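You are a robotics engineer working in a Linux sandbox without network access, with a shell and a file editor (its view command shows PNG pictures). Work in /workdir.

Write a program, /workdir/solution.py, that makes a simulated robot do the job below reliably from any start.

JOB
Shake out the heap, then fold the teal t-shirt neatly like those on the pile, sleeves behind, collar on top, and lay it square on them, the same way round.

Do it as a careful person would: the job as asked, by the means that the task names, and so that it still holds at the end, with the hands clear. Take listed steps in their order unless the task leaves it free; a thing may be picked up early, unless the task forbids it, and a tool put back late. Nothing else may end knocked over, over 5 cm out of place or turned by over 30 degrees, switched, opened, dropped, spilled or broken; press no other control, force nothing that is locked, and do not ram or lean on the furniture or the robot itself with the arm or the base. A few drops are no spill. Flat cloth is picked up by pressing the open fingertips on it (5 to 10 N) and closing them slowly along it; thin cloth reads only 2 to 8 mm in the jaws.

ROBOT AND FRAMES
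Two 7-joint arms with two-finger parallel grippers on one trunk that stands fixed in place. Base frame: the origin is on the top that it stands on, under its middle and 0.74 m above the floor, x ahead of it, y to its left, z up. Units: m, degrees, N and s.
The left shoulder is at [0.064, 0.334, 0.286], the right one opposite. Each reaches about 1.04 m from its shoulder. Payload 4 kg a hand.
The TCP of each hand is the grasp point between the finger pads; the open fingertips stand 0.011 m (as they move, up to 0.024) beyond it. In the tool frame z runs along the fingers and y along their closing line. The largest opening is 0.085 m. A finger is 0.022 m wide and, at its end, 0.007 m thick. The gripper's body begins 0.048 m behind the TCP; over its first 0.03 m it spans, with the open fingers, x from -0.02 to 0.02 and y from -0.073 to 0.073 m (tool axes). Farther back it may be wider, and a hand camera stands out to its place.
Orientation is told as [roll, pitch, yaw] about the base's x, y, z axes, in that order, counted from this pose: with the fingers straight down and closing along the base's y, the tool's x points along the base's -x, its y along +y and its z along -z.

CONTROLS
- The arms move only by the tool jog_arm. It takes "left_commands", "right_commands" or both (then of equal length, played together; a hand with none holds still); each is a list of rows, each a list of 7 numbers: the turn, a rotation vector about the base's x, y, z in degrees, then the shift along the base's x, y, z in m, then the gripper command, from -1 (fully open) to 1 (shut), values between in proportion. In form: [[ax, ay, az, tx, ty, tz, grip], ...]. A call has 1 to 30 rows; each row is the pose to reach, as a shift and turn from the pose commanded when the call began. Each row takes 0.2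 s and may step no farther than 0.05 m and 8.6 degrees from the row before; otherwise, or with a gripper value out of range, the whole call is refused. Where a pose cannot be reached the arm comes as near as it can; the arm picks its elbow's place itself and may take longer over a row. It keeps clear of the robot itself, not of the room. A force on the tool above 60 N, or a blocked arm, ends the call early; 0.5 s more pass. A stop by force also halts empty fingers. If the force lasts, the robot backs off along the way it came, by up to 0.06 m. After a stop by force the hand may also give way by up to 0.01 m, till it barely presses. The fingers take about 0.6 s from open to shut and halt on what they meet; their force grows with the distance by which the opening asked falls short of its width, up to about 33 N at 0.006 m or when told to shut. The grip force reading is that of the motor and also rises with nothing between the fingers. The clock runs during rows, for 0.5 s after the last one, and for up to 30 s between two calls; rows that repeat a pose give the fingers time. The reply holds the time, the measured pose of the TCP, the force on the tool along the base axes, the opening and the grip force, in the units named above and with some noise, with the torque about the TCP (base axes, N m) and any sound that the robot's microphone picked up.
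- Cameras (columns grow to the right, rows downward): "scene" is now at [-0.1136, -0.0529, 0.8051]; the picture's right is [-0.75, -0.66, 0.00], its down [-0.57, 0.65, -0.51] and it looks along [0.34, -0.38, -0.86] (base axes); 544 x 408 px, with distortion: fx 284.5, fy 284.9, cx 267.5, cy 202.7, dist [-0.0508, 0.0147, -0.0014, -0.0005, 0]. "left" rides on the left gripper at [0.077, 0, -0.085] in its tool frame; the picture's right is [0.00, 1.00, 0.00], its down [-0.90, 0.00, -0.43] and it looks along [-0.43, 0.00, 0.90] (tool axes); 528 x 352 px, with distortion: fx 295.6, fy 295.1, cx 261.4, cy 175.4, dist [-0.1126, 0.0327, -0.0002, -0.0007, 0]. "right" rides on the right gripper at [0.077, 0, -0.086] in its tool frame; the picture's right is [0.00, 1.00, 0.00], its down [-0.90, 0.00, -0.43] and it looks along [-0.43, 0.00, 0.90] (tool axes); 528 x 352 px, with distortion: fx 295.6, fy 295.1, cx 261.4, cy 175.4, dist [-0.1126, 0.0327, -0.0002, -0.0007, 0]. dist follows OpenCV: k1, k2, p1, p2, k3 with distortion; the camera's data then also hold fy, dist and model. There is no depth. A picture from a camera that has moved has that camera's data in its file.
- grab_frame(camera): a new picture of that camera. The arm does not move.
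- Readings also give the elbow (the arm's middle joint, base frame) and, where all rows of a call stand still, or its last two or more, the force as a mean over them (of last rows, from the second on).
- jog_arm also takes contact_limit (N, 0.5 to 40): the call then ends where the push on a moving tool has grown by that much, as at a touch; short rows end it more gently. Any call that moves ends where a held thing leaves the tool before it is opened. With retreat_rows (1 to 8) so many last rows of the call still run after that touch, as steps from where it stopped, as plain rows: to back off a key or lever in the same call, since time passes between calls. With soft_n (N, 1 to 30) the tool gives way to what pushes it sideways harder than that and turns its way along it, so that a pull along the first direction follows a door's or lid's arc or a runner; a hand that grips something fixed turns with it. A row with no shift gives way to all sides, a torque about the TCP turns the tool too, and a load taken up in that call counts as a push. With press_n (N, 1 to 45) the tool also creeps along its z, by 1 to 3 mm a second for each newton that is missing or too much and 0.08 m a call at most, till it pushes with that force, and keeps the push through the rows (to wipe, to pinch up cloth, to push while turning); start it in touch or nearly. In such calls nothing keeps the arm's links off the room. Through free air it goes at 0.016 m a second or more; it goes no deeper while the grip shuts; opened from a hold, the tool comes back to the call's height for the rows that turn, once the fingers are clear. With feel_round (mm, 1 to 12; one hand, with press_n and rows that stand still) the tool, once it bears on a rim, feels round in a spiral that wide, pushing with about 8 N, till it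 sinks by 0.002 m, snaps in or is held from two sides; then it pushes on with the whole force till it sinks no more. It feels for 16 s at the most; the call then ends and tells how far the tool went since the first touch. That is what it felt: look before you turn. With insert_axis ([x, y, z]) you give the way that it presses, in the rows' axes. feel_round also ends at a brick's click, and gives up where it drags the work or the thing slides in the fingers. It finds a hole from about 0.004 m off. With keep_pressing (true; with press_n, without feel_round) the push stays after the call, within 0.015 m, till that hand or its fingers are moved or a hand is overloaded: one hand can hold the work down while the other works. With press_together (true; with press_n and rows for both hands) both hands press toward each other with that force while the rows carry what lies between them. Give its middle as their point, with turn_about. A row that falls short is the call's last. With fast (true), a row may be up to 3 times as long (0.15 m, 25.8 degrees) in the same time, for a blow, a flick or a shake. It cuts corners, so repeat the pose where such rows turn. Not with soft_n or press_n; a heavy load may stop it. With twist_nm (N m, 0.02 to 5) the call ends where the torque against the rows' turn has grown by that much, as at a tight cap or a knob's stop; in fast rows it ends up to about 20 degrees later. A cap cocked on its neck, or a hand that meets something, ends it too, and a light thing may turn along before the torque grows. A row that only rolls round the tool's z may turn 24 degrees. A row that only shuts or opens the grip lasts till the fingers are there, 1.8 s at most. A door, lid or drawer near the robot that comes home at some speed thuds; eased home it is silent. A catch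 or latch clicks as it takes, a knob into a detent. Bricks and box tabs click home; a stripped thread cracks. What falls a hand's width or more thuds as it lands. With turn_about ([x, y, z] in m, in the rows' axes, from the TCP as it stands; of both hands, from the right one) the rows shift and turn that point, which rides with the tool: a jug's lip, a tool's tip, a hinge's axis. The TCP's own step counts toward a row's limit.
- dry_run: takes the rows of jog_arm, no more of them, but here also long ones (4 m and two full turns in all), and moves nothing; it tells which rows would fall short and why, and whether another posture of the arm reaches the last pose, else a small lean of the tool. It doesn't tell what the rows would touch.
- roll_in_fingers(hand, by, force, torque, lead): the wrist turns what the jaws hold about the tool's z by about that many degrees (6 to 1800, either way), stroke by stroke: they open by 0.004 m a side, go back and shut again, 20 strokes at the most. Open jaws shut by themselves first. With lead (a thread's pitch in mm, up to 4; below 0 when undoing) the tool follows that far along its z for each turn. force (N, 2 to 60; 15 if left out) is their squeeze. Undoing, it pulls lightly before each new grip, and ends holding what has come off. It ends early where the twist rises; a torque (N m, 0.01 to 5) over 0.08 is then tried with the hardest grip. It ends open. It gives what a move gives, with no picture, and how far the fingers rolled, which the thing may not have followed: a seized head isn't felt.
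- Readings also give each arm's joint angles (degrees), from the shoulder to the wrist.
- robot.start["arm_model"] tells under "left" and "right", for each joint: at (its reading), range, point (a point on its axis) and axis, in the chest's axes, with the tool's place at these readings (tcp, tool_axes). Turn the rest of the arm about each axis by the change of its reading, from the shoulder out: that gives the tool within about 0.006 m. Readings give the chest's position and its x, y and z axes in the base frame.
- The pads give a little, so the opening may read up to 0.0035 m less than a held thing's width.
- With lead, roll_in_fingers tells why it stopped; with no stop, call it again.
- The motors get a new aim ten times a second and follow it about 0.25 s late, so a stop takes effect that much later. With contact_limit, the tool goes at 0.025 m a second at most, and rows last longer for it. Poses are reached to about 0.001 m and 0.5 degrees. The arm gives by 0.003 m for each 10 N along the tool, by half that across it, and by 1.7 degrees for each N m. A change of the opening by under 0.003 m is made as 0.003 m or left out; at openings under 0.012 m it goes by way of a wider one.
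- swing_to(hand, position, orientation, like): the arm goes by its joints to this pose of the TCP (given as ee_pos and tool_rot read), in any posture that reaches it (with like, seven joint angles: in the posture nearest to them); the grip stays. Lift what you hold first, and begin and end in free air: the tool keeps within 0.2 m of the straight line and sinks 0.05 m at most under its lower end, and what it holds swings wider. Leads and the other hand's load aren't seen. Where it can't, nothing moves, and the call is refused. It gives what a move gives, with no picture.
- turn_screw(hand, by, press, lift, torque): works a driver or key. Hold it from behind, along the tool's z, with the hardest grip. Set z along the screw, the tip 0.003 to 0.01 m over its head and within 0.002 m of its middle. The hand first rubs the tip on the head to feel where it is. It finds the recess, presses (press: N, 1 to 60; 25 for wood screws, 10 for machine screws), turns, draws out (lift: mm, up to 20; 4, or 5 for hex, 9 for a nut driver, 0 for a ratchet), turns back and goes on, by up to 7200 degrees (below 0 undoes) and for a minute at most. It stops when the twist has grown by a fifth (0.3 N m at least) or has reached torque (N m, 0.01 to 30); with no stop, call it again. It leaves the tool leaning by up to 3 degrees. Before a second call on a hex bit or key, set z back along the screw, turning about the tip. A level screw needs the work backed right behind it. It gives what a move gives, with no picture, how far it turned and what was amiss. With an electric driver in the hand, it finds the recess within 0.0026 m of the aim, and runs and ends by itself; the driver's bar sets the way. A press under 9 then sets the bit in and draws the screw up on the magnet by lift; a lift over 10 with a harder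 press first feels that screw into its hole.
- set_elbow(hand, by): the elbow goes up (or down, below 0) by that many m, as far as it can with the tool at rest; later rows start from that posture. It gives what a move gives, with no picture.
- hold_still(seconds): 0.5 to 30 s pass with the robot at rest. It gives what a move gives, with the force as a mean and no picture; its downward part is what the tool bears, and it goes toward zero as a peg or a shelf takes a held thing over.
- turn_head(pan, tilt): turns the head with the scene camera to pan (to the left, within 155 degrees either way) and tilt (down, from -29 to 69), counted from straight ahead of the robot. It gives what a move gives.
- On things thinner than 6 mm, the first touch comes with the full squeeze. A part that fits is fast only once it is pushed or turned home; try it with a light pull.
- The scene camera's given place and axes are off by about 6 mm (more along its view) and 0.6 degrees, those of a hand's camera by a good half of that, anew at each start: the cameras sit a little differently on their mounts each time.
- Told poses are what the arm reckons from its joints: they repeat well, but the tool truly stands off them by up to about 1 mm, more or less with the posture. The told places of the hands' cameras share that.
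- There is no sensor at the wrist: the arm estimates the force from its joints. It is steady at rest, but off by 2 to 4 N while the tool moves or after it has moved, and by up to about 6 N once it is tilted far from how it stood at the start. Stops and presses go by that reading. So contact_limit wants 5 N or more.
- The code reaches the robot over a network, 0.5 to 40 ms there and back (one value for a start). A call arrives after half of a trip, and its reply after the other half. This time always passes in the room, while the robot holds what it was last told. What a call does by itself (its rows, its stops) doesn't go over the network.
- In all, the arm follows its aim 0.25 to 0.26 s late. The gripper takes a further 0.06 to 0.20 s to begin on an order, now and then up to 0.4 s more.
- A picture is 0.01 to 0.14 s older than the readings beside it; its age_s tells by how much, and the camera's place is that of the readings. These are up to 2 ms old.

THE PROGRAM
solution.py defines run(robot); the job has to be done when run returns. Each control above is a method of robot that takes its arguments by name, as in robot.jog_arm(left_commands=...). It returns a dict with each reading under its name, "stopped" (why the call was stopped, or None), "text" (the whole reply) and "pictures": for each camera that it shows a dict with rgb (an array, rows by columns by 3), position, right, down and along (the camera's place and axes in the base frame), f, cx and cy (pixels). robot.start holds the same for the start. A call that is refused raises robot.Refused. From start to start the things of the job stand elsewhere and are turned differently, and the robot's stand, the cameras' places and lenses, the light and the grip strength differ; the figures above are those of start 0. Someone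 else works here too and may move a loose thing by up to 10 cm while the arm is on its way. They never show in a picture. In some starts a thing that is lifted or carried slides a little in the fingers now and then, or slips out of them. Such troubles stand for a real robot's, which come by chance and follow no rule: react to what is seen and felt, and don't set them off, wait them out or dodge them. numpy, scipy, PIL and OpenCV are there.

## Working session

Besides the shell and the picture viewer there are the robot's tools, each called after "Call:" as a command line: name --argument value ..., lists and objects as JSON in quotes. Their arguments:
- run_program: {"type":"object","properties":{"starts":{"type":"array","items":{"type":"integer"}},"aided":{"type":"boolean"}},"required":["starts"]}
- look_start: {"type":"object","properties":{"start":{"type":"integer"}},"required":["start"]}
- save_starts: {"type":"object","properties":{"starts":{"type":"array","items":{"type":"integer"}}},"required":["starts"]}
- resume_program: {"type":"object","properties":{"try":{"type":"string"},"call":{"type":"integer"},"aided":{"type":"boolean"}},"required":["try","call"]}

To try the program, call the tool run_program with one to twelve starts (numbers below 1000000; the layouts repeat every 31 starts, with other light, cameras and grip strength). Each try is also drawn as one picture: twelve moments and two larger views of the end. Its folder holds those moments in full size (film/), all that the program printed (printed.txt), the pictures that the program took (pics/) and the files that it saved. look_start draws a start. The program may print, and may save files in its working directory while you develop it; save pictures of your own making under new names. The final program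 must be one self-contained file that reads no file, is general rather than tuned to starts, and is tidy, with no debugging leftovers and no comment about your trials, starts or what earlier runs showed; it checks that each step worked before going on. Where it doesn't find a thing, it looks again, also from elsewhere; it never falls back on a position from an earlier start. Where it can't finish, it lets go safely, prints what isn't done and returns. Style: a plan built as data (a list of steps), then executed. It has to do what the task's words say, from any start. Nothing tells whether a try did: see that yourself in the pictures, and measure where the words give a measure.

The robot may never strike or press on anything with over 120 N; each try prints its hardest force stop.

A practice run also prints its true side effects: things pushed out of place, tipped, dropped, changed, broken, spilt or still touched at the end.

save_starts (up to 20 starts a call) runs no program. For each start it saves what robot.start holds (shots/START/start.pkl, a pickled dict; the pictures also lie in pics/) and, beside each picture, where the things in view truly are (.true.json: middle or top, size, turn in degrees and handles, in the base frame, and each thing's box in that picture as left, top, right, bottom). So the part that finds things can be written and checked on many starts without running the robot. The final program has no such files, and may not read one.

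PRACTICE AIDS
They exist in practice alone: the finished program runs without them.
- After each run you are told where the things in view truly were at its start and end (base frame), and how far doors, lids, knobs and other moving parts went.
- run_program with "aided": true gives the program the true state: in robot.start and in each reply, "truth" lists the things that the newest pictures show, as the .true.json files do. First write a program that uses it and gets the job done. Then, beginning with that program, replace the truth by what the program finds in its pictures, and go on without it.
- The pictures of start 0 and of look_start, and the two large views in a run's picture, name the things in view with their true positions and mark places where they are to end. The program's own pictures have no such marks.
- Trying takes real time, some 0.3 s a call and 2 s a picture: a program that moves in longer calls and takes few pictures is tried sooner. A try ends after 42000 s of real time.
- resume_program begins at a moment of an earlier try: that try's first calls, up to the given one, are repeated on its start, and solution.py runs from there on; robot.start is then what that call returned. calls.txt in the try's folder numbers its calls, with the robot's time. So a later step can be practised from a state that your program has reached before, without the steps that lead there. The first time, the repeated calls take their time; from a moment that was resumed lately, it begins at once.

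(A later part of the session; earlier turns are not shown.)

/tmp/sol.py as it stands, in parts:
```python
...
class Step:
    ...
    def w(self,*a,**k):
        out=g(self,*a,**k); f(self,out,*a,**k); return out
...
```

View /workdir/pics/w.png

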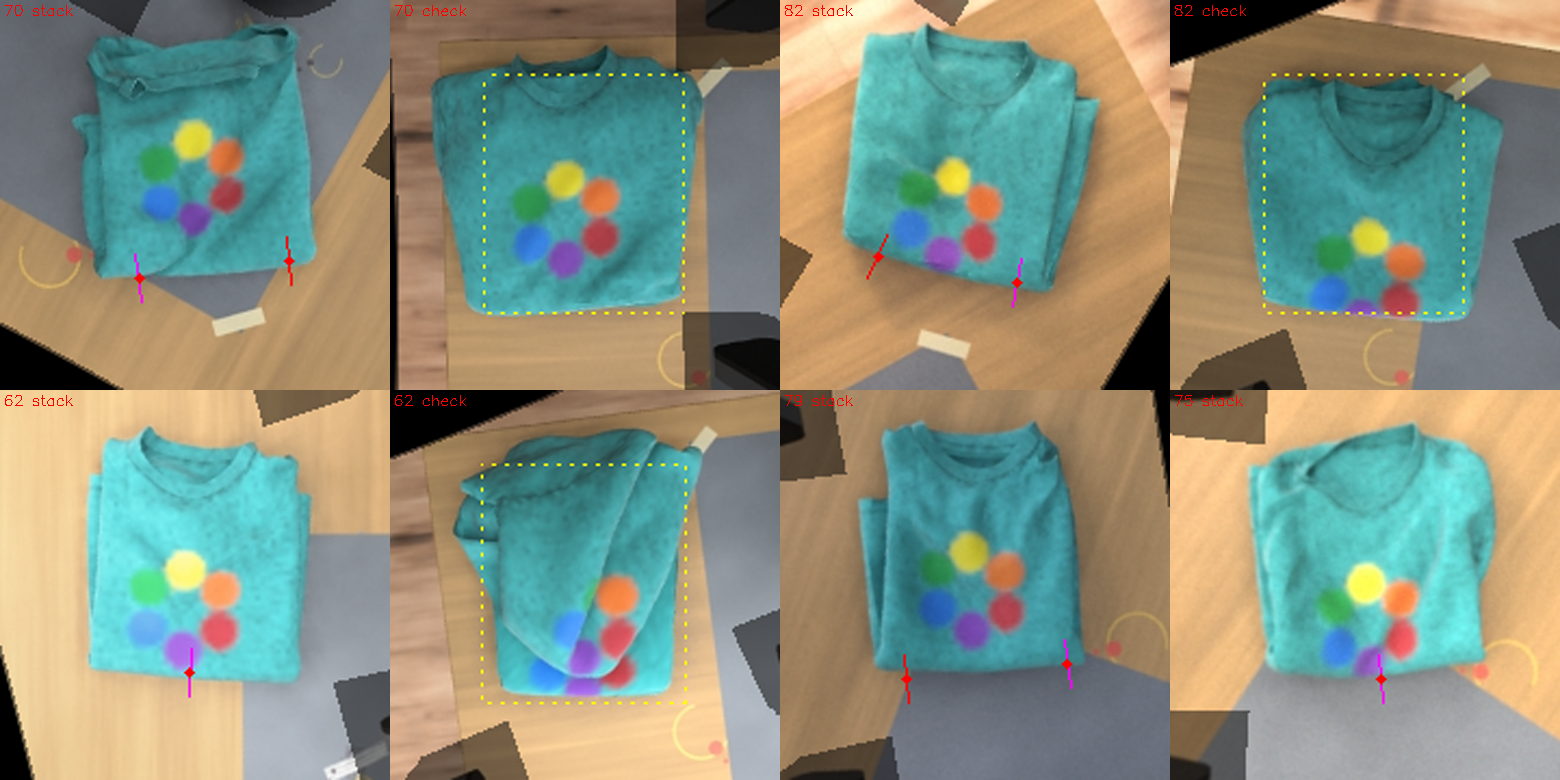

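View /workdir/pics/v.png

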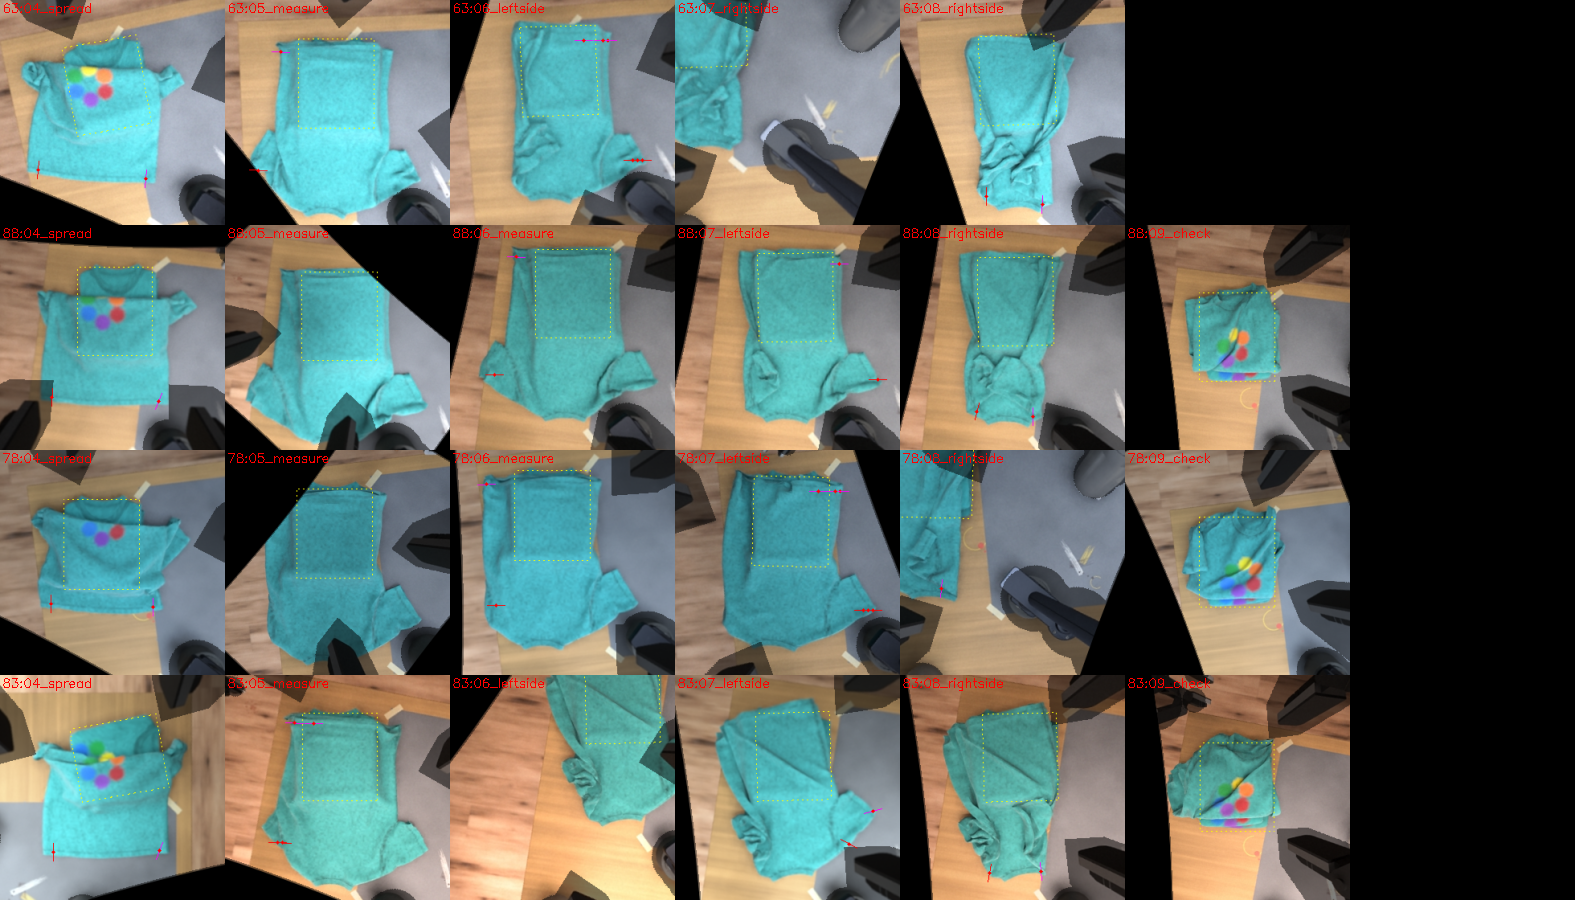

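```bash
cd /workdir; for s in 67 70 75 79 89 82 62 63 88 78 83; do echo == $s $(head -1 runs/017_start$s/log.txt | cut -c22-150); awk '/STEP/{st=$4" "$5} /fingers/ && /z0.0[0-9]/ {print "  ",st,$4,$5,$6,$7,$11,$12,$13,$14} /TROUBLE/{print "   T",$4,$5,$6,$7,$8,$9}' runs/017_start$s/log.txt | grep -v 'shake\|spread' | cut -c1-90 | tr '\n' ';' | sed 's/  */ /g'; echo; done; tail -22 runs/017_start76/log.txt | cut -c1-200 | grep -v truth
```

```text
== 67 5 {'half_inset': 0.012}
 left side l w0.0032 g30 z0.026 r w0.0032 g30 z0.028; right side l w0.0029 g31 z0.028 r w0.0032 g30 z0.028; half l w0.0060 g4 z0.029 r w0.0023 g30 z0.028; half l w0.0036 g10 z0.031 r w0.0023 g30 z0.028; stack l w0.0852 g0 z0.270 r w0.0020 g30 z0.028;
== 70 8 {'half_inset': 0.012, 'carry_apart': 0.14, 'carry_gap': 0.045}
 left side l w0.0024 g40 z0.026 r w0.0027 g40 z0.026; right side l w0.0024 g38 z0.026 r w0.0024 g40 z0.026; half l w0.0041 g40 z0.028 r w0.0020 g8 z0.028; half l w0.0041 g40 z0.028 r w0.0007 g40 z0.028; T the right hand caught no cloth; half l w0.0051 g37 z0.028 r w0.0037 g35 z0.028; stack l w0.0044 g40 z0.034 r w0.0020 g40 z0.034;
== 75 13 {'half_inset': 0.004, 'half_gap': 0.036, 'carry_inset': -0.005, 'carry_gap': 0.045}
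 left side l w0.0030 g35 z0.026 r w0.0030 g35 z0.026; right side l w0.0022 g35 z0.026 r w0.0015 g35 z0.026; half l w0.0022 g35 z0.027 r w0.0022 g35 z0.029; stack l w0.0851 g0 z0.270 r w0.0000 g28 z0.032; T the right hand caught no cloth; stack l w0.0851 g0 z0.270 r w0.0004 g34 z0.028; T the right hand caught no cloth; stack l w0.0851 g0 z0.270 r w0.0019 g35 z0.032;
== 79 17 {'half_inset': 0.004, 'half_t': 0.076, 'half_rise': 0.12, 'carry_apart': 0.15, 'carry_gap': 0.045, 'carry_inset': 0.0}
 left side l w0.0027 g32 z0.026 r w0.0032 g5 z0.028; right side l w0.0024 g31 z0.026 r w0.0024 g32 z0.026; half l w0.0000 g26 z0.027 r w0.0000 g23 z0.029; T the left hand caught no cloth; half l w0.0032 g32 z0.028 r w0.0043 g26 z0.029; stack l w0.0000 g23 z0.031 r w0.0019 g32 z0.033; T the left hand caught no cloth; stack l w0.0051 g32 z0.033 r w0.0000 g25 z0.033; T the right hand caught no cloth;
== 89 27 {'half_inset': 0.02, 'half_rise': 0.12, 'half_wider': 0.005, 'carry_lean': 20, 'carry_gap': 0.075, 'carry_inset': 0.0}
 left side l w0.0033 g20 z0.026 r w0.0043 g20 z0.027; right side l w0.0023 g20 z0.026 r w0.0023 g20 z0.027; half l w0.0043 g20 z0.029 r w0.0069 g11 z0.030; half l w0.0043 g20 z0.029 r w0.0056 g15 z0.031; stack l w0.0848 g0 z0.270 r w0.0040 g20 z0.030;
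== 82 20 {'half_inset': 0.012, 'half_wider': 0.005, 'half_sweep': 0.02, 'carry_apart': 0.13, 'carry_gap': 0.06, 'carry_lean': 20}
 left side l w0.0032 g28 z0.026 r w0.0023 g28 z0.026; right side l w0.0023 g28 z0.027 r w0.0023 g28 z0.028; half l w0.0023 g28 z0.028 r w0.0032 g28 z0.028; stack l w0.0040 g28 z0.035 r w0.0059 g28 z0.034;
== 62 0 {'half_inset': 0.012, 'half_t': 0.076, 'carry_lean': 55}
 left side l w0.0063 g7 z0.026 r w0.0027 g31 z0.027; right side l w0.0024 g31 z0.027 r w0.0021 g31 z0.026; half l w0.0033 g31 z0.029 r w0.0036 g30 z0.029; stack l w0.0219 g0 z0.270 r w0.0024 g31 z0.030;
== 63 1 {'half_inset': 0.012}
 left side l w0.0031 g6 z0.027 r w0.0020 g32 z0.026; right side l w0.0031 g31 z0.028 r w0.0000 g24 z0.059; T the right hand caught no cloth; right side l w0.0056 g7 z0.027 r w0.0000 g25 z0.039; T the right hand caught no cloth; right side l w0.0053 g4 z0.028 r w0.0025 g31 z0.068; half l w0.0020 g32 z0.028 r w0.0031 g5 z0.028; half l w0.0020 g32 z0.028 r w0.0000 g24 z0.029; T the right hand caught no cloth;
== 88 26 {'half_inset': 0.012}
 left side l w0.0071 g3 z0.027 r w0.0025 g23 z0.026; right side l w0.0037 g23 z0.028 r w0.0019 g23 z0.046; half l w0.0025 g22 z0.029 r w0.0040 g23 z0.028;
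== 78 16 {'half_inset': 0.02}
 left side l w0.0029 g43 z0.027 r w0.0026 g43 z0.027; right side l w0.0019 g42 z0.028 r w0.0000 g32 z0.061; T the right hand caught no cloth; right side l w0.0045 g7 z0.027 r w0.0000 g33 z0.042; T the right hand caught no cloth; right side l w0.0038 g16 z0.028 r w0.0026 g42 z0.069; half l w0.0061 g6 z0.028 r w0.0045 g9 z0.030; half l w0.0035 g43 z0.030 r w0.0029 g43 z0.032;
== 83 21 {'half_inset': 0.004}
 left side l w0.0020 g40 z0.027 r w0.0000 g35 z0.048; T the right hand caught no cloth; left side l w0.0040 g5 z0.028 r w0.0036 g13 z0.069; right side l w0.0023 g44 z0.028 r w0.0029 g44 z0.028; half l w0.0023 g44 z0.028 r w0.0020 g44 z0.028;
  28.2    20    pile [0.471, 0.381] -0.964 0.221 0.188 0.046
  28.2   113    lays {True: ([0.145, 0.006], -0.964, True, 9.566), False: ([0.623, -0.122], 159.036, False, 14.022), 'shaken': ([0.285, 0.004], -0.964, True, 8.584)}
  28.2   113 STEP shake
  54.4   132    REFUSED swing_to right [0.194, 0.367, 0.275] the robot refused a move (it found no way there; nothing moved)
  61.1   137    REFUSED swing_to right [0.194, 0.367, 0.275] the robot refused a move (it found no way there; nothing moved)
  61.1   137    REFUSED swing_to right [0.194, 0.367, 0.275] the robot refused a move (it found no way there; nothing moved)
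  67.8   142    REFUSED swing_to right [0.194, 0.367, 0.275] the robot refused a move (it found no way there; nothing moved)
  67.8   142 TROUBLE the arms are in each other's way -> None l w0.0852 g0 z0.270 F[0.4, 1.7, -1.2] r w0.0852 g0 z0.270 F[2.8, -2.3, 0.0]
  69.4   144 STEP shake
  69.4   144    REFUSED swing_to right [0.194, 0.367, 0.275] the robot refused a move (it found no way there; nothing moved)
  76.2   149    REFUSED swing_to right [0.194, 0.367, 0.275] the robot refused a move (it found no way there; nothing moved)
  76.2   149    REFUSED swing_to right [0.194, 0.367, 0.275] the robot refused a move (it found no way there; nothing moved)
  83.0   154    REFUSED swing_to right [0.194, 0.367, 0.275] the robot refused a move (it found no way there; nothing moved)
  83.0   154 TROUBLE the arms are in each other's way -> None l w0.0852 g0 z0.270 F[1.7, -0.9, -0.9] r w0.0852 g0 z0.270 F[2.9, -2.3, -0.1]
  84.5   155 STEP shake
  84.5   155    REFUSED swing_to right [0.194, 0.367, 0.275] the robot refused a move (it found no way there; nothing moved)
  91.3   160    REFUSED swing_to right [0.194, 0.367, 0.275] the robot refused a move (it found no way there; nothing moved)
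  91.3   160    REFUSED swing_to right [0.194, 0.367, 0.275] the robot refused a move (it found no way there; nothing moved)
  98.0   166    REFUSED swing_to right [0.194, 0.367, 0.275] the robot refused a move (it found no way there; nothing moved)
  98.0   166 TROUBLE the arms are in each other's way -> None l w0.0852 g0 z0.269 F[1.5, -0.3, 0.5] r w0.0852 g0 z0.270 F[2.7, -2.0, -0.1]
  99.6   167 END
```

```bash
cd /workdir; python3 - <<'E'
import cv2,glob,numpy as np
ims=[]
for s in (67,70,75,79,89,82,62,88):
    f=sorted(glob.glob(f'runs/017_start{s}/v*rightside.png'))[-1]; im=cv2.imread(f)[190:350,130:290]; im=cv2.resize(im,(384,384),interpolation=cv2.INTER_CUBIC); cv2.putText(im,f'{s}',(3,15),0,0.5,(0,0,255),1); ims.append(im)
cv2.imwrite('pics/w.png',np.vstack([np.hstack(ims[:4]),np.hstack(ims[4:])]))
E
for s in 67 70 75 79 89 82 62; do grep -A1 'STEP half' runs/017_start$s/log.txt | grep outline | head -1| cut -c16-170; done
```

```text
 outline s 0.0 0.432 0.03:-90/83 0.06:-89/91 0.12:-93/91 0.18:-93/91 0.24:-95/95 0.30:-97/97 0.36:-100/97 0.40:-96/100
 outline s 0.0 0.445 0.03:-86/96 0.06:-95/98 0.12:-99/97 0.18:-102/98 0.24:-103/99 0.30:-102/104 0.36:-103/101 0.40:-100/97
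 outline s -0.0 0.44 0.03:-97/100 0.06:-102/99 0.12:-93/98 0.18:-96/96 0.24:-97/91 0.30:-96/95 0.36:-96/99 0.40:-93/102
 outline s -0.0 0.44 0.03:-79/84 0.06:-86/89 0.12:-92/90 0.18:-91/89 0.24:-95/88 0.30:-94/96 0.36:-95/97 0.40:-94/100
 outline s 0.0 0.441 0.03:-88/79 0.06:-90/89 0.12:-89/91 0.18:-89/89 0.24:-90/90 0.30:-92/92 0.36:-93/95 0.40:-95/95
 outline s 0.0 0.437 0.03:-104/93 0.06:-100/95 0.12:-90/94 0.18:-91/91 0.24:-88/94 0.30:-94/96 0.36:-103/97 0.40:-106/95
 outline s 0.0 0.435 0.03:-94/97 0.06:-93/97 0.12:-95/95 0.18:-97/93 0.24:-98/95 0.30:-99/98 0.36:-98/102 0.40:-96/107
```

View /workdir/pics/w.png

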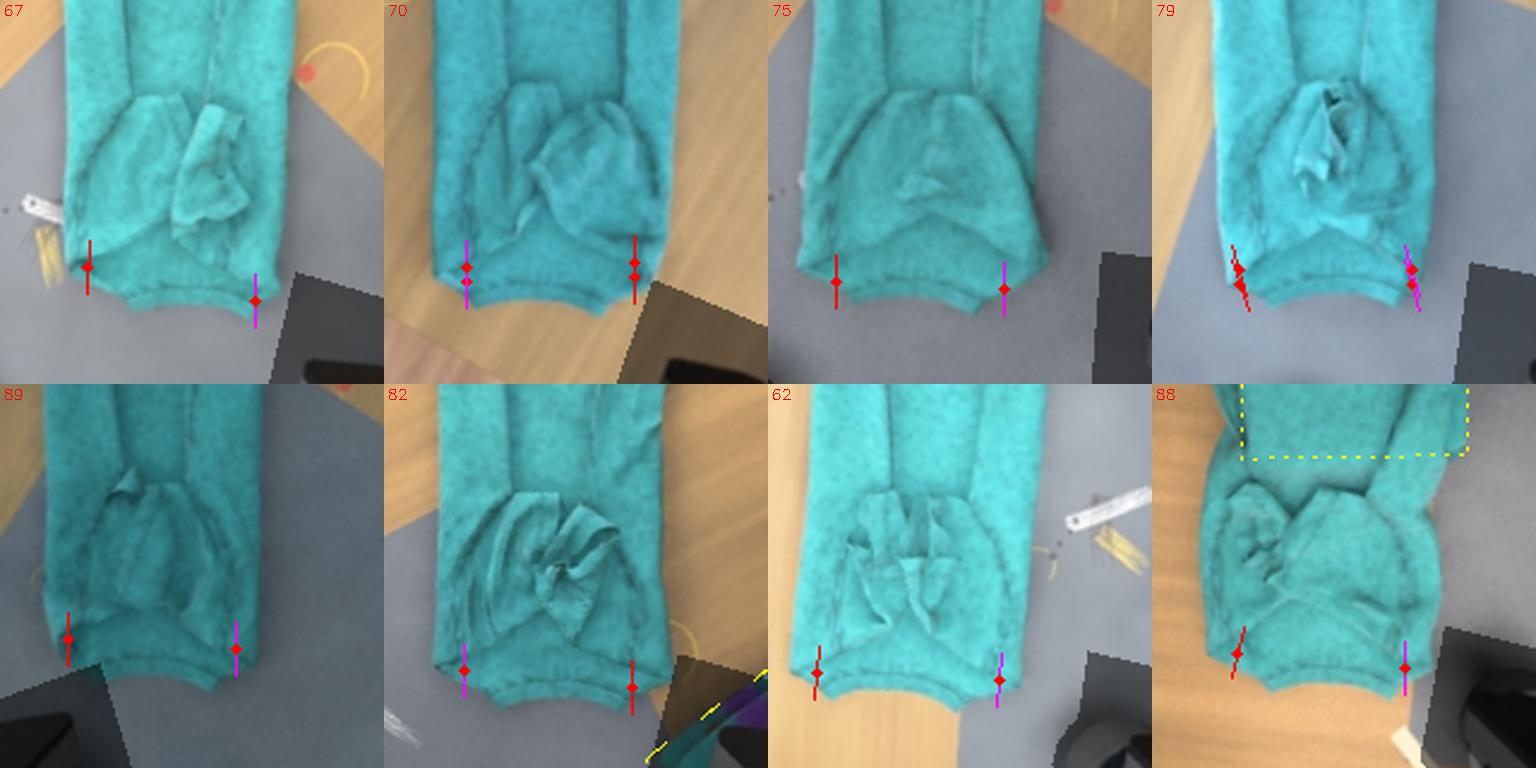

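```bash
cd /workdir; ls; wc -l src/*
```

```text
dev
pics
runs
shots
solution.py
src
start0
   84 src/a_head.py
  196 src/b_arm.py
   12 src/build.sh
  225 src/c_robot.py
  234 src/d_vision.py
  333 src/e_routes.py
  318 src/f_steps.py
   46 src/g_plan.py
   14 src/t_lib.py
  117 src/t_mock.py
   32 src/t_plan.py
    0 src/v0.py
   38 src/v1.py
    9 src/v2.py
   16 src/v3.py
    8 src/v4.py
   13 src/v5.py
   85 src/z_dev.py
 1780 total
```

```bash
cd /workdir; cat src/a_head.py src/b_arm.py src/c_robot.py
```

```text
"""Shake out a t-shirt, fold it like those on the pile and lay it on them.

Lengths are in metres and angles in degrees, in the robot's base frame.
"""
import itertools
from dataclasses import dataclass, field, replace
from functools import cached_property

import cv2
import numpy as np
from scipy import ndimage
from scipy.spatial.transform import Rotation

HANDS = ('left', 'right')
UP = np.array([0.0, 0.0, 1.0])


class Trouble(Exception):
    """A step didn't work; `then` names the step to go on with."""

    def __init__(self, why, then=None):
        super().__init__(why)
        self.then = then


class Missed(Trouble):
    """A pinch caught nothing; the cloth still lies much as it did."""


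# ---------------------------------------------------------------- geometry

def norm(v):
    return np.linalg.norm(v, axis=-1)


def unit(v):
    return v / np.maximum(norm(v), 1e-9)[..., None]


def heading(angle):
    return np.stack([np.cos(np.radians(angle)), np.sin(np.radians(angle))], -1)


def bearing(v):
    return np.degrees(np.arctan2(v[..., 1], v[..., 0]))


def wrap(angle):
    return (angle + 180) % 360 - 180


def lifted(xy, z):
    """Points of the table plane, given a height."""
    xy = np.asarray(xy, float)
    return np.concatenate([xy, np.broadcast_to(z, xy.shape[:-1])[..., None]], -1)


@dataclass
class Frame:
    """Axes on the table: s runs along the angle, t to the left of it."""
    origin: np.ndarray
    angle: float

    def at(self, s, t=0.0):
        s, t = np.asarray(s)[..., None], np.asarray(t)[..., None]
        return self.origin + s * heading(self.angle) + t * heading(self.angle + 90)

    def of(self, xy):
        d = xy - self.origin
        return (d * heading(self.angle)).sum(-1), (d * heading(self.angle + 90)).sum(-1)


@dataclass
class Box(Frame):
    """A rectangle about its origin, with the height of its top."""
    length: float
    width: float
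    top: float = 0.0

    def outside(self, xy):
        """How far points lie outside the edges; below 0 inside."""
        s, t = self.of(xy)
        return np.maximum(np.abs(s) - self.length / 2, np.abs(t) - self.width / 2)


# ---------------------------------------------------------------- arm model
# A pose is [x, y, z, yaw, lean x, lean y]: the TCP, the side that the hand camera
# is on (the fingers close across it) and the angle by which the wrist leans over.

SHOULDER = {'left': np.array([0.06, 0.33, 0.286]), 'right': np.array([0.06, -0.33, 0.286])}
UPPER_ARM, FOREARM, HAND_LENGTH = 0.421, 0.314, 0.3095
HAND_CAMERA = np.array([0.077, 0.0, -0.085])
HAND_CAMERA_AXES = np.array([[0, 1, 0], [-0.9, 0, -0.43], [-0.43, 0, 0.9]]).T
HAND_BALLS = np.array([                     # x, y, z in the tool frame, and radius
    [0, 0.018, 0, 0.014], [0, -0.018, 0, 0.014], [0, 0.036, -0.058, 0.026],
    [0, -0.036, -0.058, 0.026], [0.083, 0, -0.097, 0.032], [0, 0, -0.11, 0.045],
    [0, 0, -0.175, 0.047], [0, 0, -0.24, 0.047], [0, 0, -0.31, 0.052]])
ALONG_FOREARM, ALONG_UPPER_ARM = np.arange(1, 5)[:, None] / 4, np.arange(1, 6)[:, None] / 5
ARM_RADII = np.r_[HAND_BALLS[:, 3], np.full(9, 0.053)]
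WARY_RADII = np.r_[HAND_BALLS[:, 3], np.full(9, 0.068)]     # the elbows may drift
POSTS = np.array([[0, 0, 0.057], [0.06, 0.33, 0.048], [0.06, -0.33, 0.048]])    # x, y, radius
BODY_BALLS = np.array(
    [[0, 0, z, 0.058] for z in (0.02, 0.07, 0.12)]
    + [[-0.27 * (z - 0.14), 0, z, 0.04] for z in np.arange(0.19, 0.85, 0.08)]
    + [[x, y, z, r] for x, y, r in POSTS[1:] for z in (0.03, 0.09, 0.15, 0.21)])

LEANS = {
    'fixed': np.zeros((1, 2)),
    'pinch': np.arange(-30, 31, 6)[:, None] * np.array([1.0, 0.0]),     # both tips stay level
    'free': np.vstack([np.zeros((1, 2))] + [
        size * heading(np.arange(count) * 360 / count)
        for size, count in ((11, 8), (22, 8), (35, 12), (50, 12))])}
TOO_HARD = 20.0


@dataclass
class Key:
    """A waypoint of one hand; `freedom` and `slack` tell how its lean and yaw may vary."""
    point: np.ndarray
    yaw: float
    gap: float = 0.0
    lean: np.ndarray = field(default_factory=lambda: np.zeros(2))
    freedom: str = 'free'
    slack: float = 0.0
    step: float = 0.045


def tool_axes(pose):
    """The tool's axes, as the columns of a matrix."""
    c, s = np.moveaxis(heading(pose[..., 3]), -1, 0)
    o = np.zeros_like(c)
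    upright = np.stack([c, s, o, s, -c, o, o, o, o - 1], -1).reshape(c.shape + (3, 3))
    tilt = np.radians(np.stack([-pose[..., 5], pose[..., 4], o], -1)).reshape(-1, 3)
    return Rotation.from_rotvec(tilt).as_matrix().reshape(upright.shape) @ upright


def ramp(value, easy, limit):
    """A cost that starts at `easy`, is 1 at `limit` and rises steeply beyond it."""
    v = np.maximum((value - easy) / (limit - easy), 0)
    return np.minimum(v, 1) ** 2 + 3 * TOO_HARD * np.maximum(v - 1, 0)


def gap_between(balls, radii, others, other_radii):
    """The least distance between two sets of balls."""
    square = ((balls ** 2).sum(-1)[..., None] + (others ** 2).sum(-1)[..., None, :]
              - 2 * balls @ np.swapaxes(others, -1, -2))
    return (np.sqrt(np.maximum(square, 0)) - radii[:, None] - other_radii).min((-1, -2))


class Arm:
    """One arm, elbow up, at an array of poses."""

    def __init__(self, hand, pose):
        axes, shoulder = tool_axes(pose), SHOULDER[hand]
        wrist = pose[..., :3] - HAND_LENGTH * axes[..., 2]
        self.span = norm(wrist - shoulder)
        self.radius = norm((wrist - shoulder)[..., :2])
        out = unit(wrist - shoulder)
        d = np.clip(self.span, 0.12, UPPER_ARM + FOREARM - 1e-3)[..., None]
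        foot = (UPPER_ARM ** 2 - FOREARM ** 2 + d * d) / (2 * d)
        rise = np.sqrt(np.maximum(UPPER_ARM ** 2 - foot ** 2, 0))
        self.elbow = shoulder + foot * out + rise * unit(UP - out * out[..., 2:])
        along = (unit(wrist - self.elbow) * axes[..., 2]).sum(-1)
        self.bend = np.degrees(np.arccos(np.clip(along, -1, 1)))
        side = np.cross(UP, out)
        self.twist = np.degrees(np.arctan2((side * axes[..., 0]).sum(-1),
                                           -(side * axes[..., 1]).sum(-1)))
        self.shoulder, self.wrist, self.fingers = shoulder, wrist, axes[..., 2]
        wrist, elbow = wrist[..., None, :], self.elbow[..., None, :]
        self.balls = np.concatenate([
            pose[..., None, :3] + HAND_BALLS[:, :3] @ np.swapaxes(axes, -1, -2),
            wrist + ALONG_FOREARM * (elbow - wrist),
            elbow + ALONG_UPPER_ARM * (shoulder - elbow)], -2)

    def joints(self):
        """The joint angles, from the shoulder to the wrist, but for a lean to the side."""
        mirror, way = np.sign(self.shoulder[1]), bearing(self.wrist - self.shoulder)
        links = np.array([self.elbow - self.shoulder, self.wrist - self.elbow, self.fingers])
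        tilts = np.degrees(np.arctan2(links[:, :2] @ heading(way), links[:, 2]))
        shoulder, elbow, wrist = wrap(np.diff(tilts, prepend=0))
        return [-mirror * way, shoulder, 0, elbow, 0, wrist, -mirror * self.twist]

    def strain(self, pile=None):
        """The cost of nearing a joint's end, the robot's body, the table or the pile."""
        body = gap_between(self.balls[..., :-1, :], ARM_RADII[:-1],
                           BODY_BALLS[:, :3], BODY_BALLS[:, 3])
        own = norm(self.balls[..., :7, :] - self.shoulder) - ARM_RADII[:7] - 0.07
        low, radii = self.balls[..., 2:6, :], ARM_RADII[2:6]
        ground = low[..., 2] - radii
        if pile is not None:
            ground = np.minimum(ground, np.maximum(ground - pile.top,
                                                   pile.outside(low[..., :2]) - radii))
        return (ramp(self.span, 0.30, 0.262) + ramp(self.span, 0.66, 0.715)
                + ramp(self.bend, 100, 113)
                + ramp(np.abs(self.twist), 115, 152) + ramp(self.radius, 0.25, 0.15)
                + ramp(body, 0.04, 0.012) + ramp(own.min(-1), 0.08, 0.03)
                + ramp(ground.min(-1), 0.025, 0.006))

    def crowding(self, balls):
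        """The cost of nearing the other arm."""
        return ramp(gap_between(self.balls, WARY_RADII, balls, WARY_RADII), 0.055, 0.018)


class Choices:
    """The poses that one hand may take at each of its keys."""

    def __init__(self, hand, keys, turn, skew, pile):
        count = len(LEANS['free'])
        self.poses = np.zeros((len(keys), count, 6))
        extras = np.zeros((len(keys), count))
        for poses, extra, key in zip(self.poses, extras, keys):
            leans = np.resize(LEANS[key.freedom], (count, 2))
            yaw = key.yaw + skew * key.slack
            poses[:, :4] = *key.point, yaw + turn
            poses[:, 4:] = Frame(key.lean, yaw).at(*leans.T)
            extra[:] = ((norm(leans) / (20 if key.freedom == 'pinch' else 50)) ** 2
                        + (skew * key.slack / 50) ** 2)
        self.arm = Arm(hand, self.poses)
        self.cost = self.arm.strain(pile) + extras + ramp(norm(self.poses[..., 4:]), 55, 72)
        before, after = self.poses[:-1, :, None], self.poses[1:, None, :]
        room = 15 + 170 * norm(after[..., :3] - before[..., :3])
        wanted = np.diff([key.lean for key in keys], axis=0)[:, None, None]
        jump = np.abs(self.arm.twist[1:, None, :] - self.arm.twist[:-1, :, None]) > 180
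        sway = (norm(after[..., 4:] - before[..., 4:] - wanted) / room) ** 2
        self.change = sway + sway ** 2 / 2 + 5 * TOO_HARD * jump

    def best(self, other=None):
        """The cheapest chain of poses: its cost, the poses and the arm's balls."""
        cost = self.cost if other is None else self.cost + self.arm.crowding(other[:, None])
        total, back = cost[0], []
        for change, here in zip(self.change, cost[1:]):
            back.append((total[:, None] + change).argmin(0))
            total = (total[:, None] + change).min(0) + here
        chain = [total.argmin()]
        for step in reversed(back):
            chain.insert(0, step[chain[0]])
        index = np.arange(len(chain)), chain
        return total.min(), self.poses[index], self.arm.balls[index]


@dataclass
class Route:
    """Keys of one or both hands, played together, and the poses chosen for them."""
    keys: dict
    poses: dict
    cost: float


def solve(keys, pile=None, turns=(0, 180)):
    """Choose each hand's camera side and leans so that the arms stay at ease and apart."""
    options = []
    for hand in keys:
        skews = (-1, -0.5, 0, 0.5, 1) if any(key.slack for key in keys[hand]) else (0,)
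        choices = [Choices(hand, keys[hand], turn, skew, pile) for turn in turns for skew in skews]
        options.append([(choice, choice.best()) for choice in choices])
    best = Route(keys, {}, np.inf)
    for pick in sorted(itertools.product(*options), key=lambda p: sum(a[0] for _, a in p))[:16]:
        choices, alone = zip(*pick)
        least = sum(chain[0] for chain in alone)
        for first in range(len(pick)):      # the hand that gives way first
            if least + 3 * first >= best.cost:
                break
            chains = list(alone)
            if len(pick) == 2:
                for i in (first, 1 - first, first, 1 - first):
                    chains[i] = choices[i].best(chains[1 - i][2])
            cost = sum(chain[0] for chain in chains)
            if cost < best.cost:
                best = Route(keys, {hand: chain[1] for hand, chain in zip(keys, chains)}, cost)
    return best


def solve_either(tracks, pile=None):
    """Solve one or two tracks of keys, giving each to the hand that suits it best."""
    route = min((solve(dict(zip(hands, tracks)), pile)
                 for hands in itertools.permutations(HANDS, len(tracks))), key=lambda r: r.cost)
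    if route.cost > 0.8 * TOO_HARD:         # then the fingers may close somewhat askew
        route = solve({hand: [replace(key, slack=30) for key in track]
                       for hand, track in route.keys.items()}, pile)
    return route

# ---------------------------------------------------------------- moving the robot

FULL_GAP = 0.085
HOVER = 0.17                # the least height at which an arm swings
PRESS, FIRM_GRIP, EMPTY_GAP = 7.0, 12.0, 0.0008


def grip_command(gap):
    return float(np.clip(1 - 2 * gap / FULL_GAP, -1, 1))


def other_hand(hand):
    return HANDS[1 - HANDS.index(hand)]


def stride(a, b, step, turn):
    """How many rows it takes from one pose to the next."""
    return max(norm(b[:3] - a[:3]) / step, norm(b[3:6] - a[3:6]) / turn)


def shaded(eye, points, balls, radii):
    """Which points some balls hide from an eye."""
    rays, offsets = unit(points - eye[..., None, :]), balls - eye[..., None, :]
    along = rays @ np.swapaxes(offsets, -1, -2)
    miss = (offsets ** 2).sum(-1)[..., None, :] - along ** 2
    return ((along > 0.15) & (miss < radii ** 2)).any(-1)


def view_poses(hand, points):
    """Poses from which a hand's camera looks down on some points, and their costs."""
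    middle = (points.min(0) + points.max(0)) / 2
    home = unit(SHOULDER[hand][:2] - middle)
    yaw, height, shift = (v.ravel() for v in np.meshgrid(
        np.arange(0, 360, 20), (0.38, 0.44, 0.5, 0.56), (-0.07, 0, 0.07, 0.15, 0.25)))
    eye = lifted(middle + shift[:, None] * home, height)
    lean = np.degrees(np.arctan2(shift, height))[:, None] * home - 18 * heading(yaw)
    poses = np.c_[eye, yaw, lean]
    axes = tool_axes(poses)
    poses[:, :3] -= axes @ HAND_CAMERA
    local = (lifted(points, 0.0) - eye[:, None]) @ axes @ HAND_CAMERA_AXES
    x, y = np.moveaxis(local[..., :2] / np.maximum(local[..., 2:], 1e-3), -1, 0)
    arm = Arm(hand, poses)
    hidden = ((np.abs(x) > 0.86) | (np.abs(y) > 0.56) | behind_fingers(x, y)
              | shaded(eye, lifted(points, 0.0), arm.balls, ARM_RADII))
    return poses, arm.strain() + 25 * hidden.mean(-1) + 7 * height + (shift / 0.09) ** 2


class Rig:
    """The robot, moved by poses and routes."""

    def __init__(self, robot):
        self.robot, self.state, self.pile = robot, dict(robot.start), None
        self.gap = {hand: self.state[hand + '_width'] for hand in HANDS}

    def call(self, name, **arguments):
        try:
            reply = getattr(self.robot, name)(**arguments)
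        except self.robot.Refused as refusal:
            raise Trouble(f'the robot refused a move ({refusal})') from refusal
        self.state.update(reply)
        return reply

    def axes(self, hand):
        turn = Rotation.from_euler('xyz', self.state[hand + '_tool_rot'], degrees=True)
        return turn.as_matrix() * [-1, 1, -1]

    def pose(self, hand):
        axes = self.axes(hand)
        lean = np.degrees(np.arccos(np.clip(-axes[2, 2], -1, 1))) * unit(-axes[:2, 2])
        pose = np.r_[self.state[hand + '_ee_pos'], 0, lean]
        x, y, _ = axes[:, 0] @ tool_axes(pose)
        pose[3] = -np.degrees(np.arctan2(y, x))
        return pose

    def holds(self, hand):
        return self.gap[hand] == 0 and self.state[hand + '_width'] > EMPTY_GAP

    def play(self, rows, **options):
        """Play rows of pose and gap for one or both hands; tells why it stopped, if it did."""
        count = len(next(iter(rows.values())))
        for part in np.array_split(np.arange(count), -(-count // 29)):
            commands = {}
            for hand, track in rows.items():
                turn = Rotation.from_matrix(tool_axes(track[part]) @ self.axes(hand).T)
                moves = np.c_[turn.as_rotvec(degrees=True), track[part, :3] - self.state[hand + '_ee_pos'],
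                              [grip_command(gap) for gap in track[part, 6]]]
                halfway = np.r_[moves[0, :6] / 2, moves[0, 6]]
                commands[hand + '_commands'] = [halfway.tolist()] + moves.tolist()
                self.gap[hand] = track[part[-1], 6]
            stopped = self.call('jog_arm', **commands, **options)['stopped']
            if stopped:
                return stopped
        return None

    def arrive(self, rows, **options):
        stopped = self.play(rows, **options)
        if stopped:
            raise Trouble(f'a move was stopped ({stopped})')
        for hand, track in rows.items():
            if norm(track[-1, :3] - self.state[hand + '_ee_pos']) > 0.02:
                raise Trouble(f'the {hand} hand fell short')

    def rows(self, route, first=0, last=None):
        """Rows from where the hands are through some keys of a route."""
        rows = {hand: [] for hand in route.keys}
        now = {hand: self.pose(hand) for hand in route.keys}
        for hand, pose in now.items():
            yaw = route.poses[hand][first, 3]
            pose[3] = yaw + wrap(pose[3] - yaw)
        for i in range(len(next(iter(route.keys.values()))))[first:last]:
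            count = 1 + int(max(stride(now[hand], route.poses[hand][i], keys[i].step,
                                       155 * keys[i].step) for hand, keys in route.keys.items()))
            for hand, keys in route.keys.items():
                way = np.linspace(now[hand], route.poses[hand][i], count + 1)[1:]
                rows[hand] += [np.r_[pose, keys[i].gap] for pose in way]
                now[hand] = way[-1]
        return {hand: np.array(track) for hand, track in rows.items()}

    def follow(self, route, first=0, last=None, **options):
        self.arrive(self.rows(route, first, last), **options)

    def rests(self, hand):
        """Poses at which an idle hand may wait, the present one first."""
        centre = SHOULDER[hand][:2]
        return np.array([self.pose(hand)] + [[*(centre + 0.38 * heading(way)), 0.27, way, 0, 0]
                                             for way in np.sign(centre[1]) * np.array([0, 30, 60, 90])])

    def rest_beside(self, hand, balls, extra=0.0):
        """The nearest rest that keeps a hand clear of the other arm's balls along a route."""
        rests = self.rests(hand)
        room = gap_between(Arm(hand, rests[:, None]).balls, ARM_RADII, balls, ARM_RADII).min(-1)
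        cost = ramp(room, 0.14, 0.06) + ramp(rests[:, 2], 0.12, 0.09) + extra
        return rests[np.argmin(cost + 0.1 * np.arange(len(rests)))]

    def elbow_drift(self, hand):
        return norm(Arm(hand, self.pose(hand)).elbow - self.state[hand + '_elbow'])

    def raise_elbows(self):
        """Undo the sideways drift that the elbows pick up as the wrists turn."""
        for hand in HANDS:
            if self.elbow_drift(hand) > 0.14:
                self.call('set_elbow', hand=hand, by=0.2)

    def swing(self, hand, pose):
        """Take an empty hand to a pose by its joints, elbow up; tells whether the way was free."""
        if np.allclose(pose[:3], self.pose(hand)[:3], atol=0.003) and self.elbow_drift(hand) < 0.1:
            if np.allclose(tool_axes(pose), self.axes(hand), atol=0.02):
                return True
        turn = Rotation.from_matrix(tool_axes(pose) * [-1, 1, -1])
        try:
            self.call('swing_to', hand=hand, position=pose[:3].tolist(),
                      orientation=turn.as_euler('xyz', degrees=True).tolist(),
                      like=np.array(Arm(hand, pose).joints()).tolist())
        except Trouble:
            return False
        return norm(pose[:3] - self.state[hand + '_ee_pos']) < 0.02

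    def travel(self, goals):
        """Take the empty hands to their goals in turn, by way of their rests if they would meet."""
        def crowded(hand):
            idle = other_hand(hand)
            return Arm(hand, goals[hand]).crowding(Arm(idle, self.pose(idle)).balls)
        for aside in ((), HANDS[:1], HANDS[1:], HANDS):
            for hand in aside:
                self.swing(hand, self.rests(hand)[2])
            first, second = sorted(HANDS, key=crowded)
            if self.swing(first, goals[first]):
                if self.swing(second, goals[second]):
                    return
            elif self.swing(second, goals[second]) and self.swing(first, goals[first]):
                return
        raise Trouble("the arms are in each other's way")

    def approach(self, route):
        """Go to a route's first keys; a hand with no part in it waits out of the way."""
        if route.cost > 4 * TOO_HARD:
            raise Trouble('the cloth lies where the hands cannot get at it')
        goals = {hand: poses[0] for hand, poses in route.poses.items()}
        for hand in set(HANDS) - set(goals):
            busy = other_hand(hand)
            goals[hand] = self.rest_beside(hand, Arm(busy, route.poses[busy]).balls)
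        self.travel(goals)

    def work_fingers(self, hands, gaps, rise=0.0, **options):
        rows = [[0, 0, 0, 0, 0, rise, grip_command(gap)] for gap in gaps]
        self.call('jog_arm', **{hand + '_commands': rows for hand in hands}, **options)
        self.gap.update({hand: gaps[-1] for hand in hands})

    def pinch(self, route, firm=True):
        """Come down from a route's first keys, press the fingertips on the cloth and close."""
        hands = list(route.keys)
        self.follow(route, 1, 2)
        self.work_fingers(hands, [self.gap[hands[0]]] * 3 + [0.0], press_n=PRESS)
        weak = [hand for hand in hands if firm and self.state[hand + '_gripper_force'] < FIRM_GRIP]
        if weak:
            self.work_fingers(weak, [0.0, 0.011, 0.0], rise=0.004)
        for hand in hands:
            if not self.holds(hand):
                raise Missed(f'the {hand} hand caught no cloth')

    def picture(self, camera):
        """A picture at rest; a hand's fingers are first opened to its sides."""
        if camera in HANDS:
            self.work_fingers([camera], [FULL_GAP])
        data = self.call('grab_frame', camera=camera)['pictures'][camera]
        balls = np.vstack([Arm(hand, self.pose(hand)).balls for hand in HANDS] + [BODY_BALLS[:, :3]])
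        return Picture(data, balls, np.r_[ARM_RADII, ARM_RADII, BODY_BALLS[:, 3]], camera in HANDS)

    def stand_over(self, points, shun=None):
        """Bring the hand camera with the best view of some points above them; tells whose."""
        options = []
        for hand in HANDS:
            poses, cost = view_poses(hand, points)
            now = self.pose(hand)
            cost = cost + norm(poses[:, :3] - now[:3]) + 6 * (hand == shun)
            cost += np.abs(Arm(hand, poses).twist - Arm(hand, now).twist) / 300
            options.append((cost.min(), hand, poses[cost.argmin()]))
        _, hand, pose = min(options, key=lambda option: option[0])
        idle, eye = other_hand(hand), pose[:3] + tool_axes(pose) @ HAND_CAMERA
        hidden = shaded(eye, lifted(points, 0.0), Arm(idle, self.rests(idle)).balls, ARM_RADII + 0.03)
        rest = self.rest_beside(idle, Arm(hand, pose[None]).balls, 30 * hidden.mean(-1))
        self.travel({hand: pose, idle: rest})
        return hand
```

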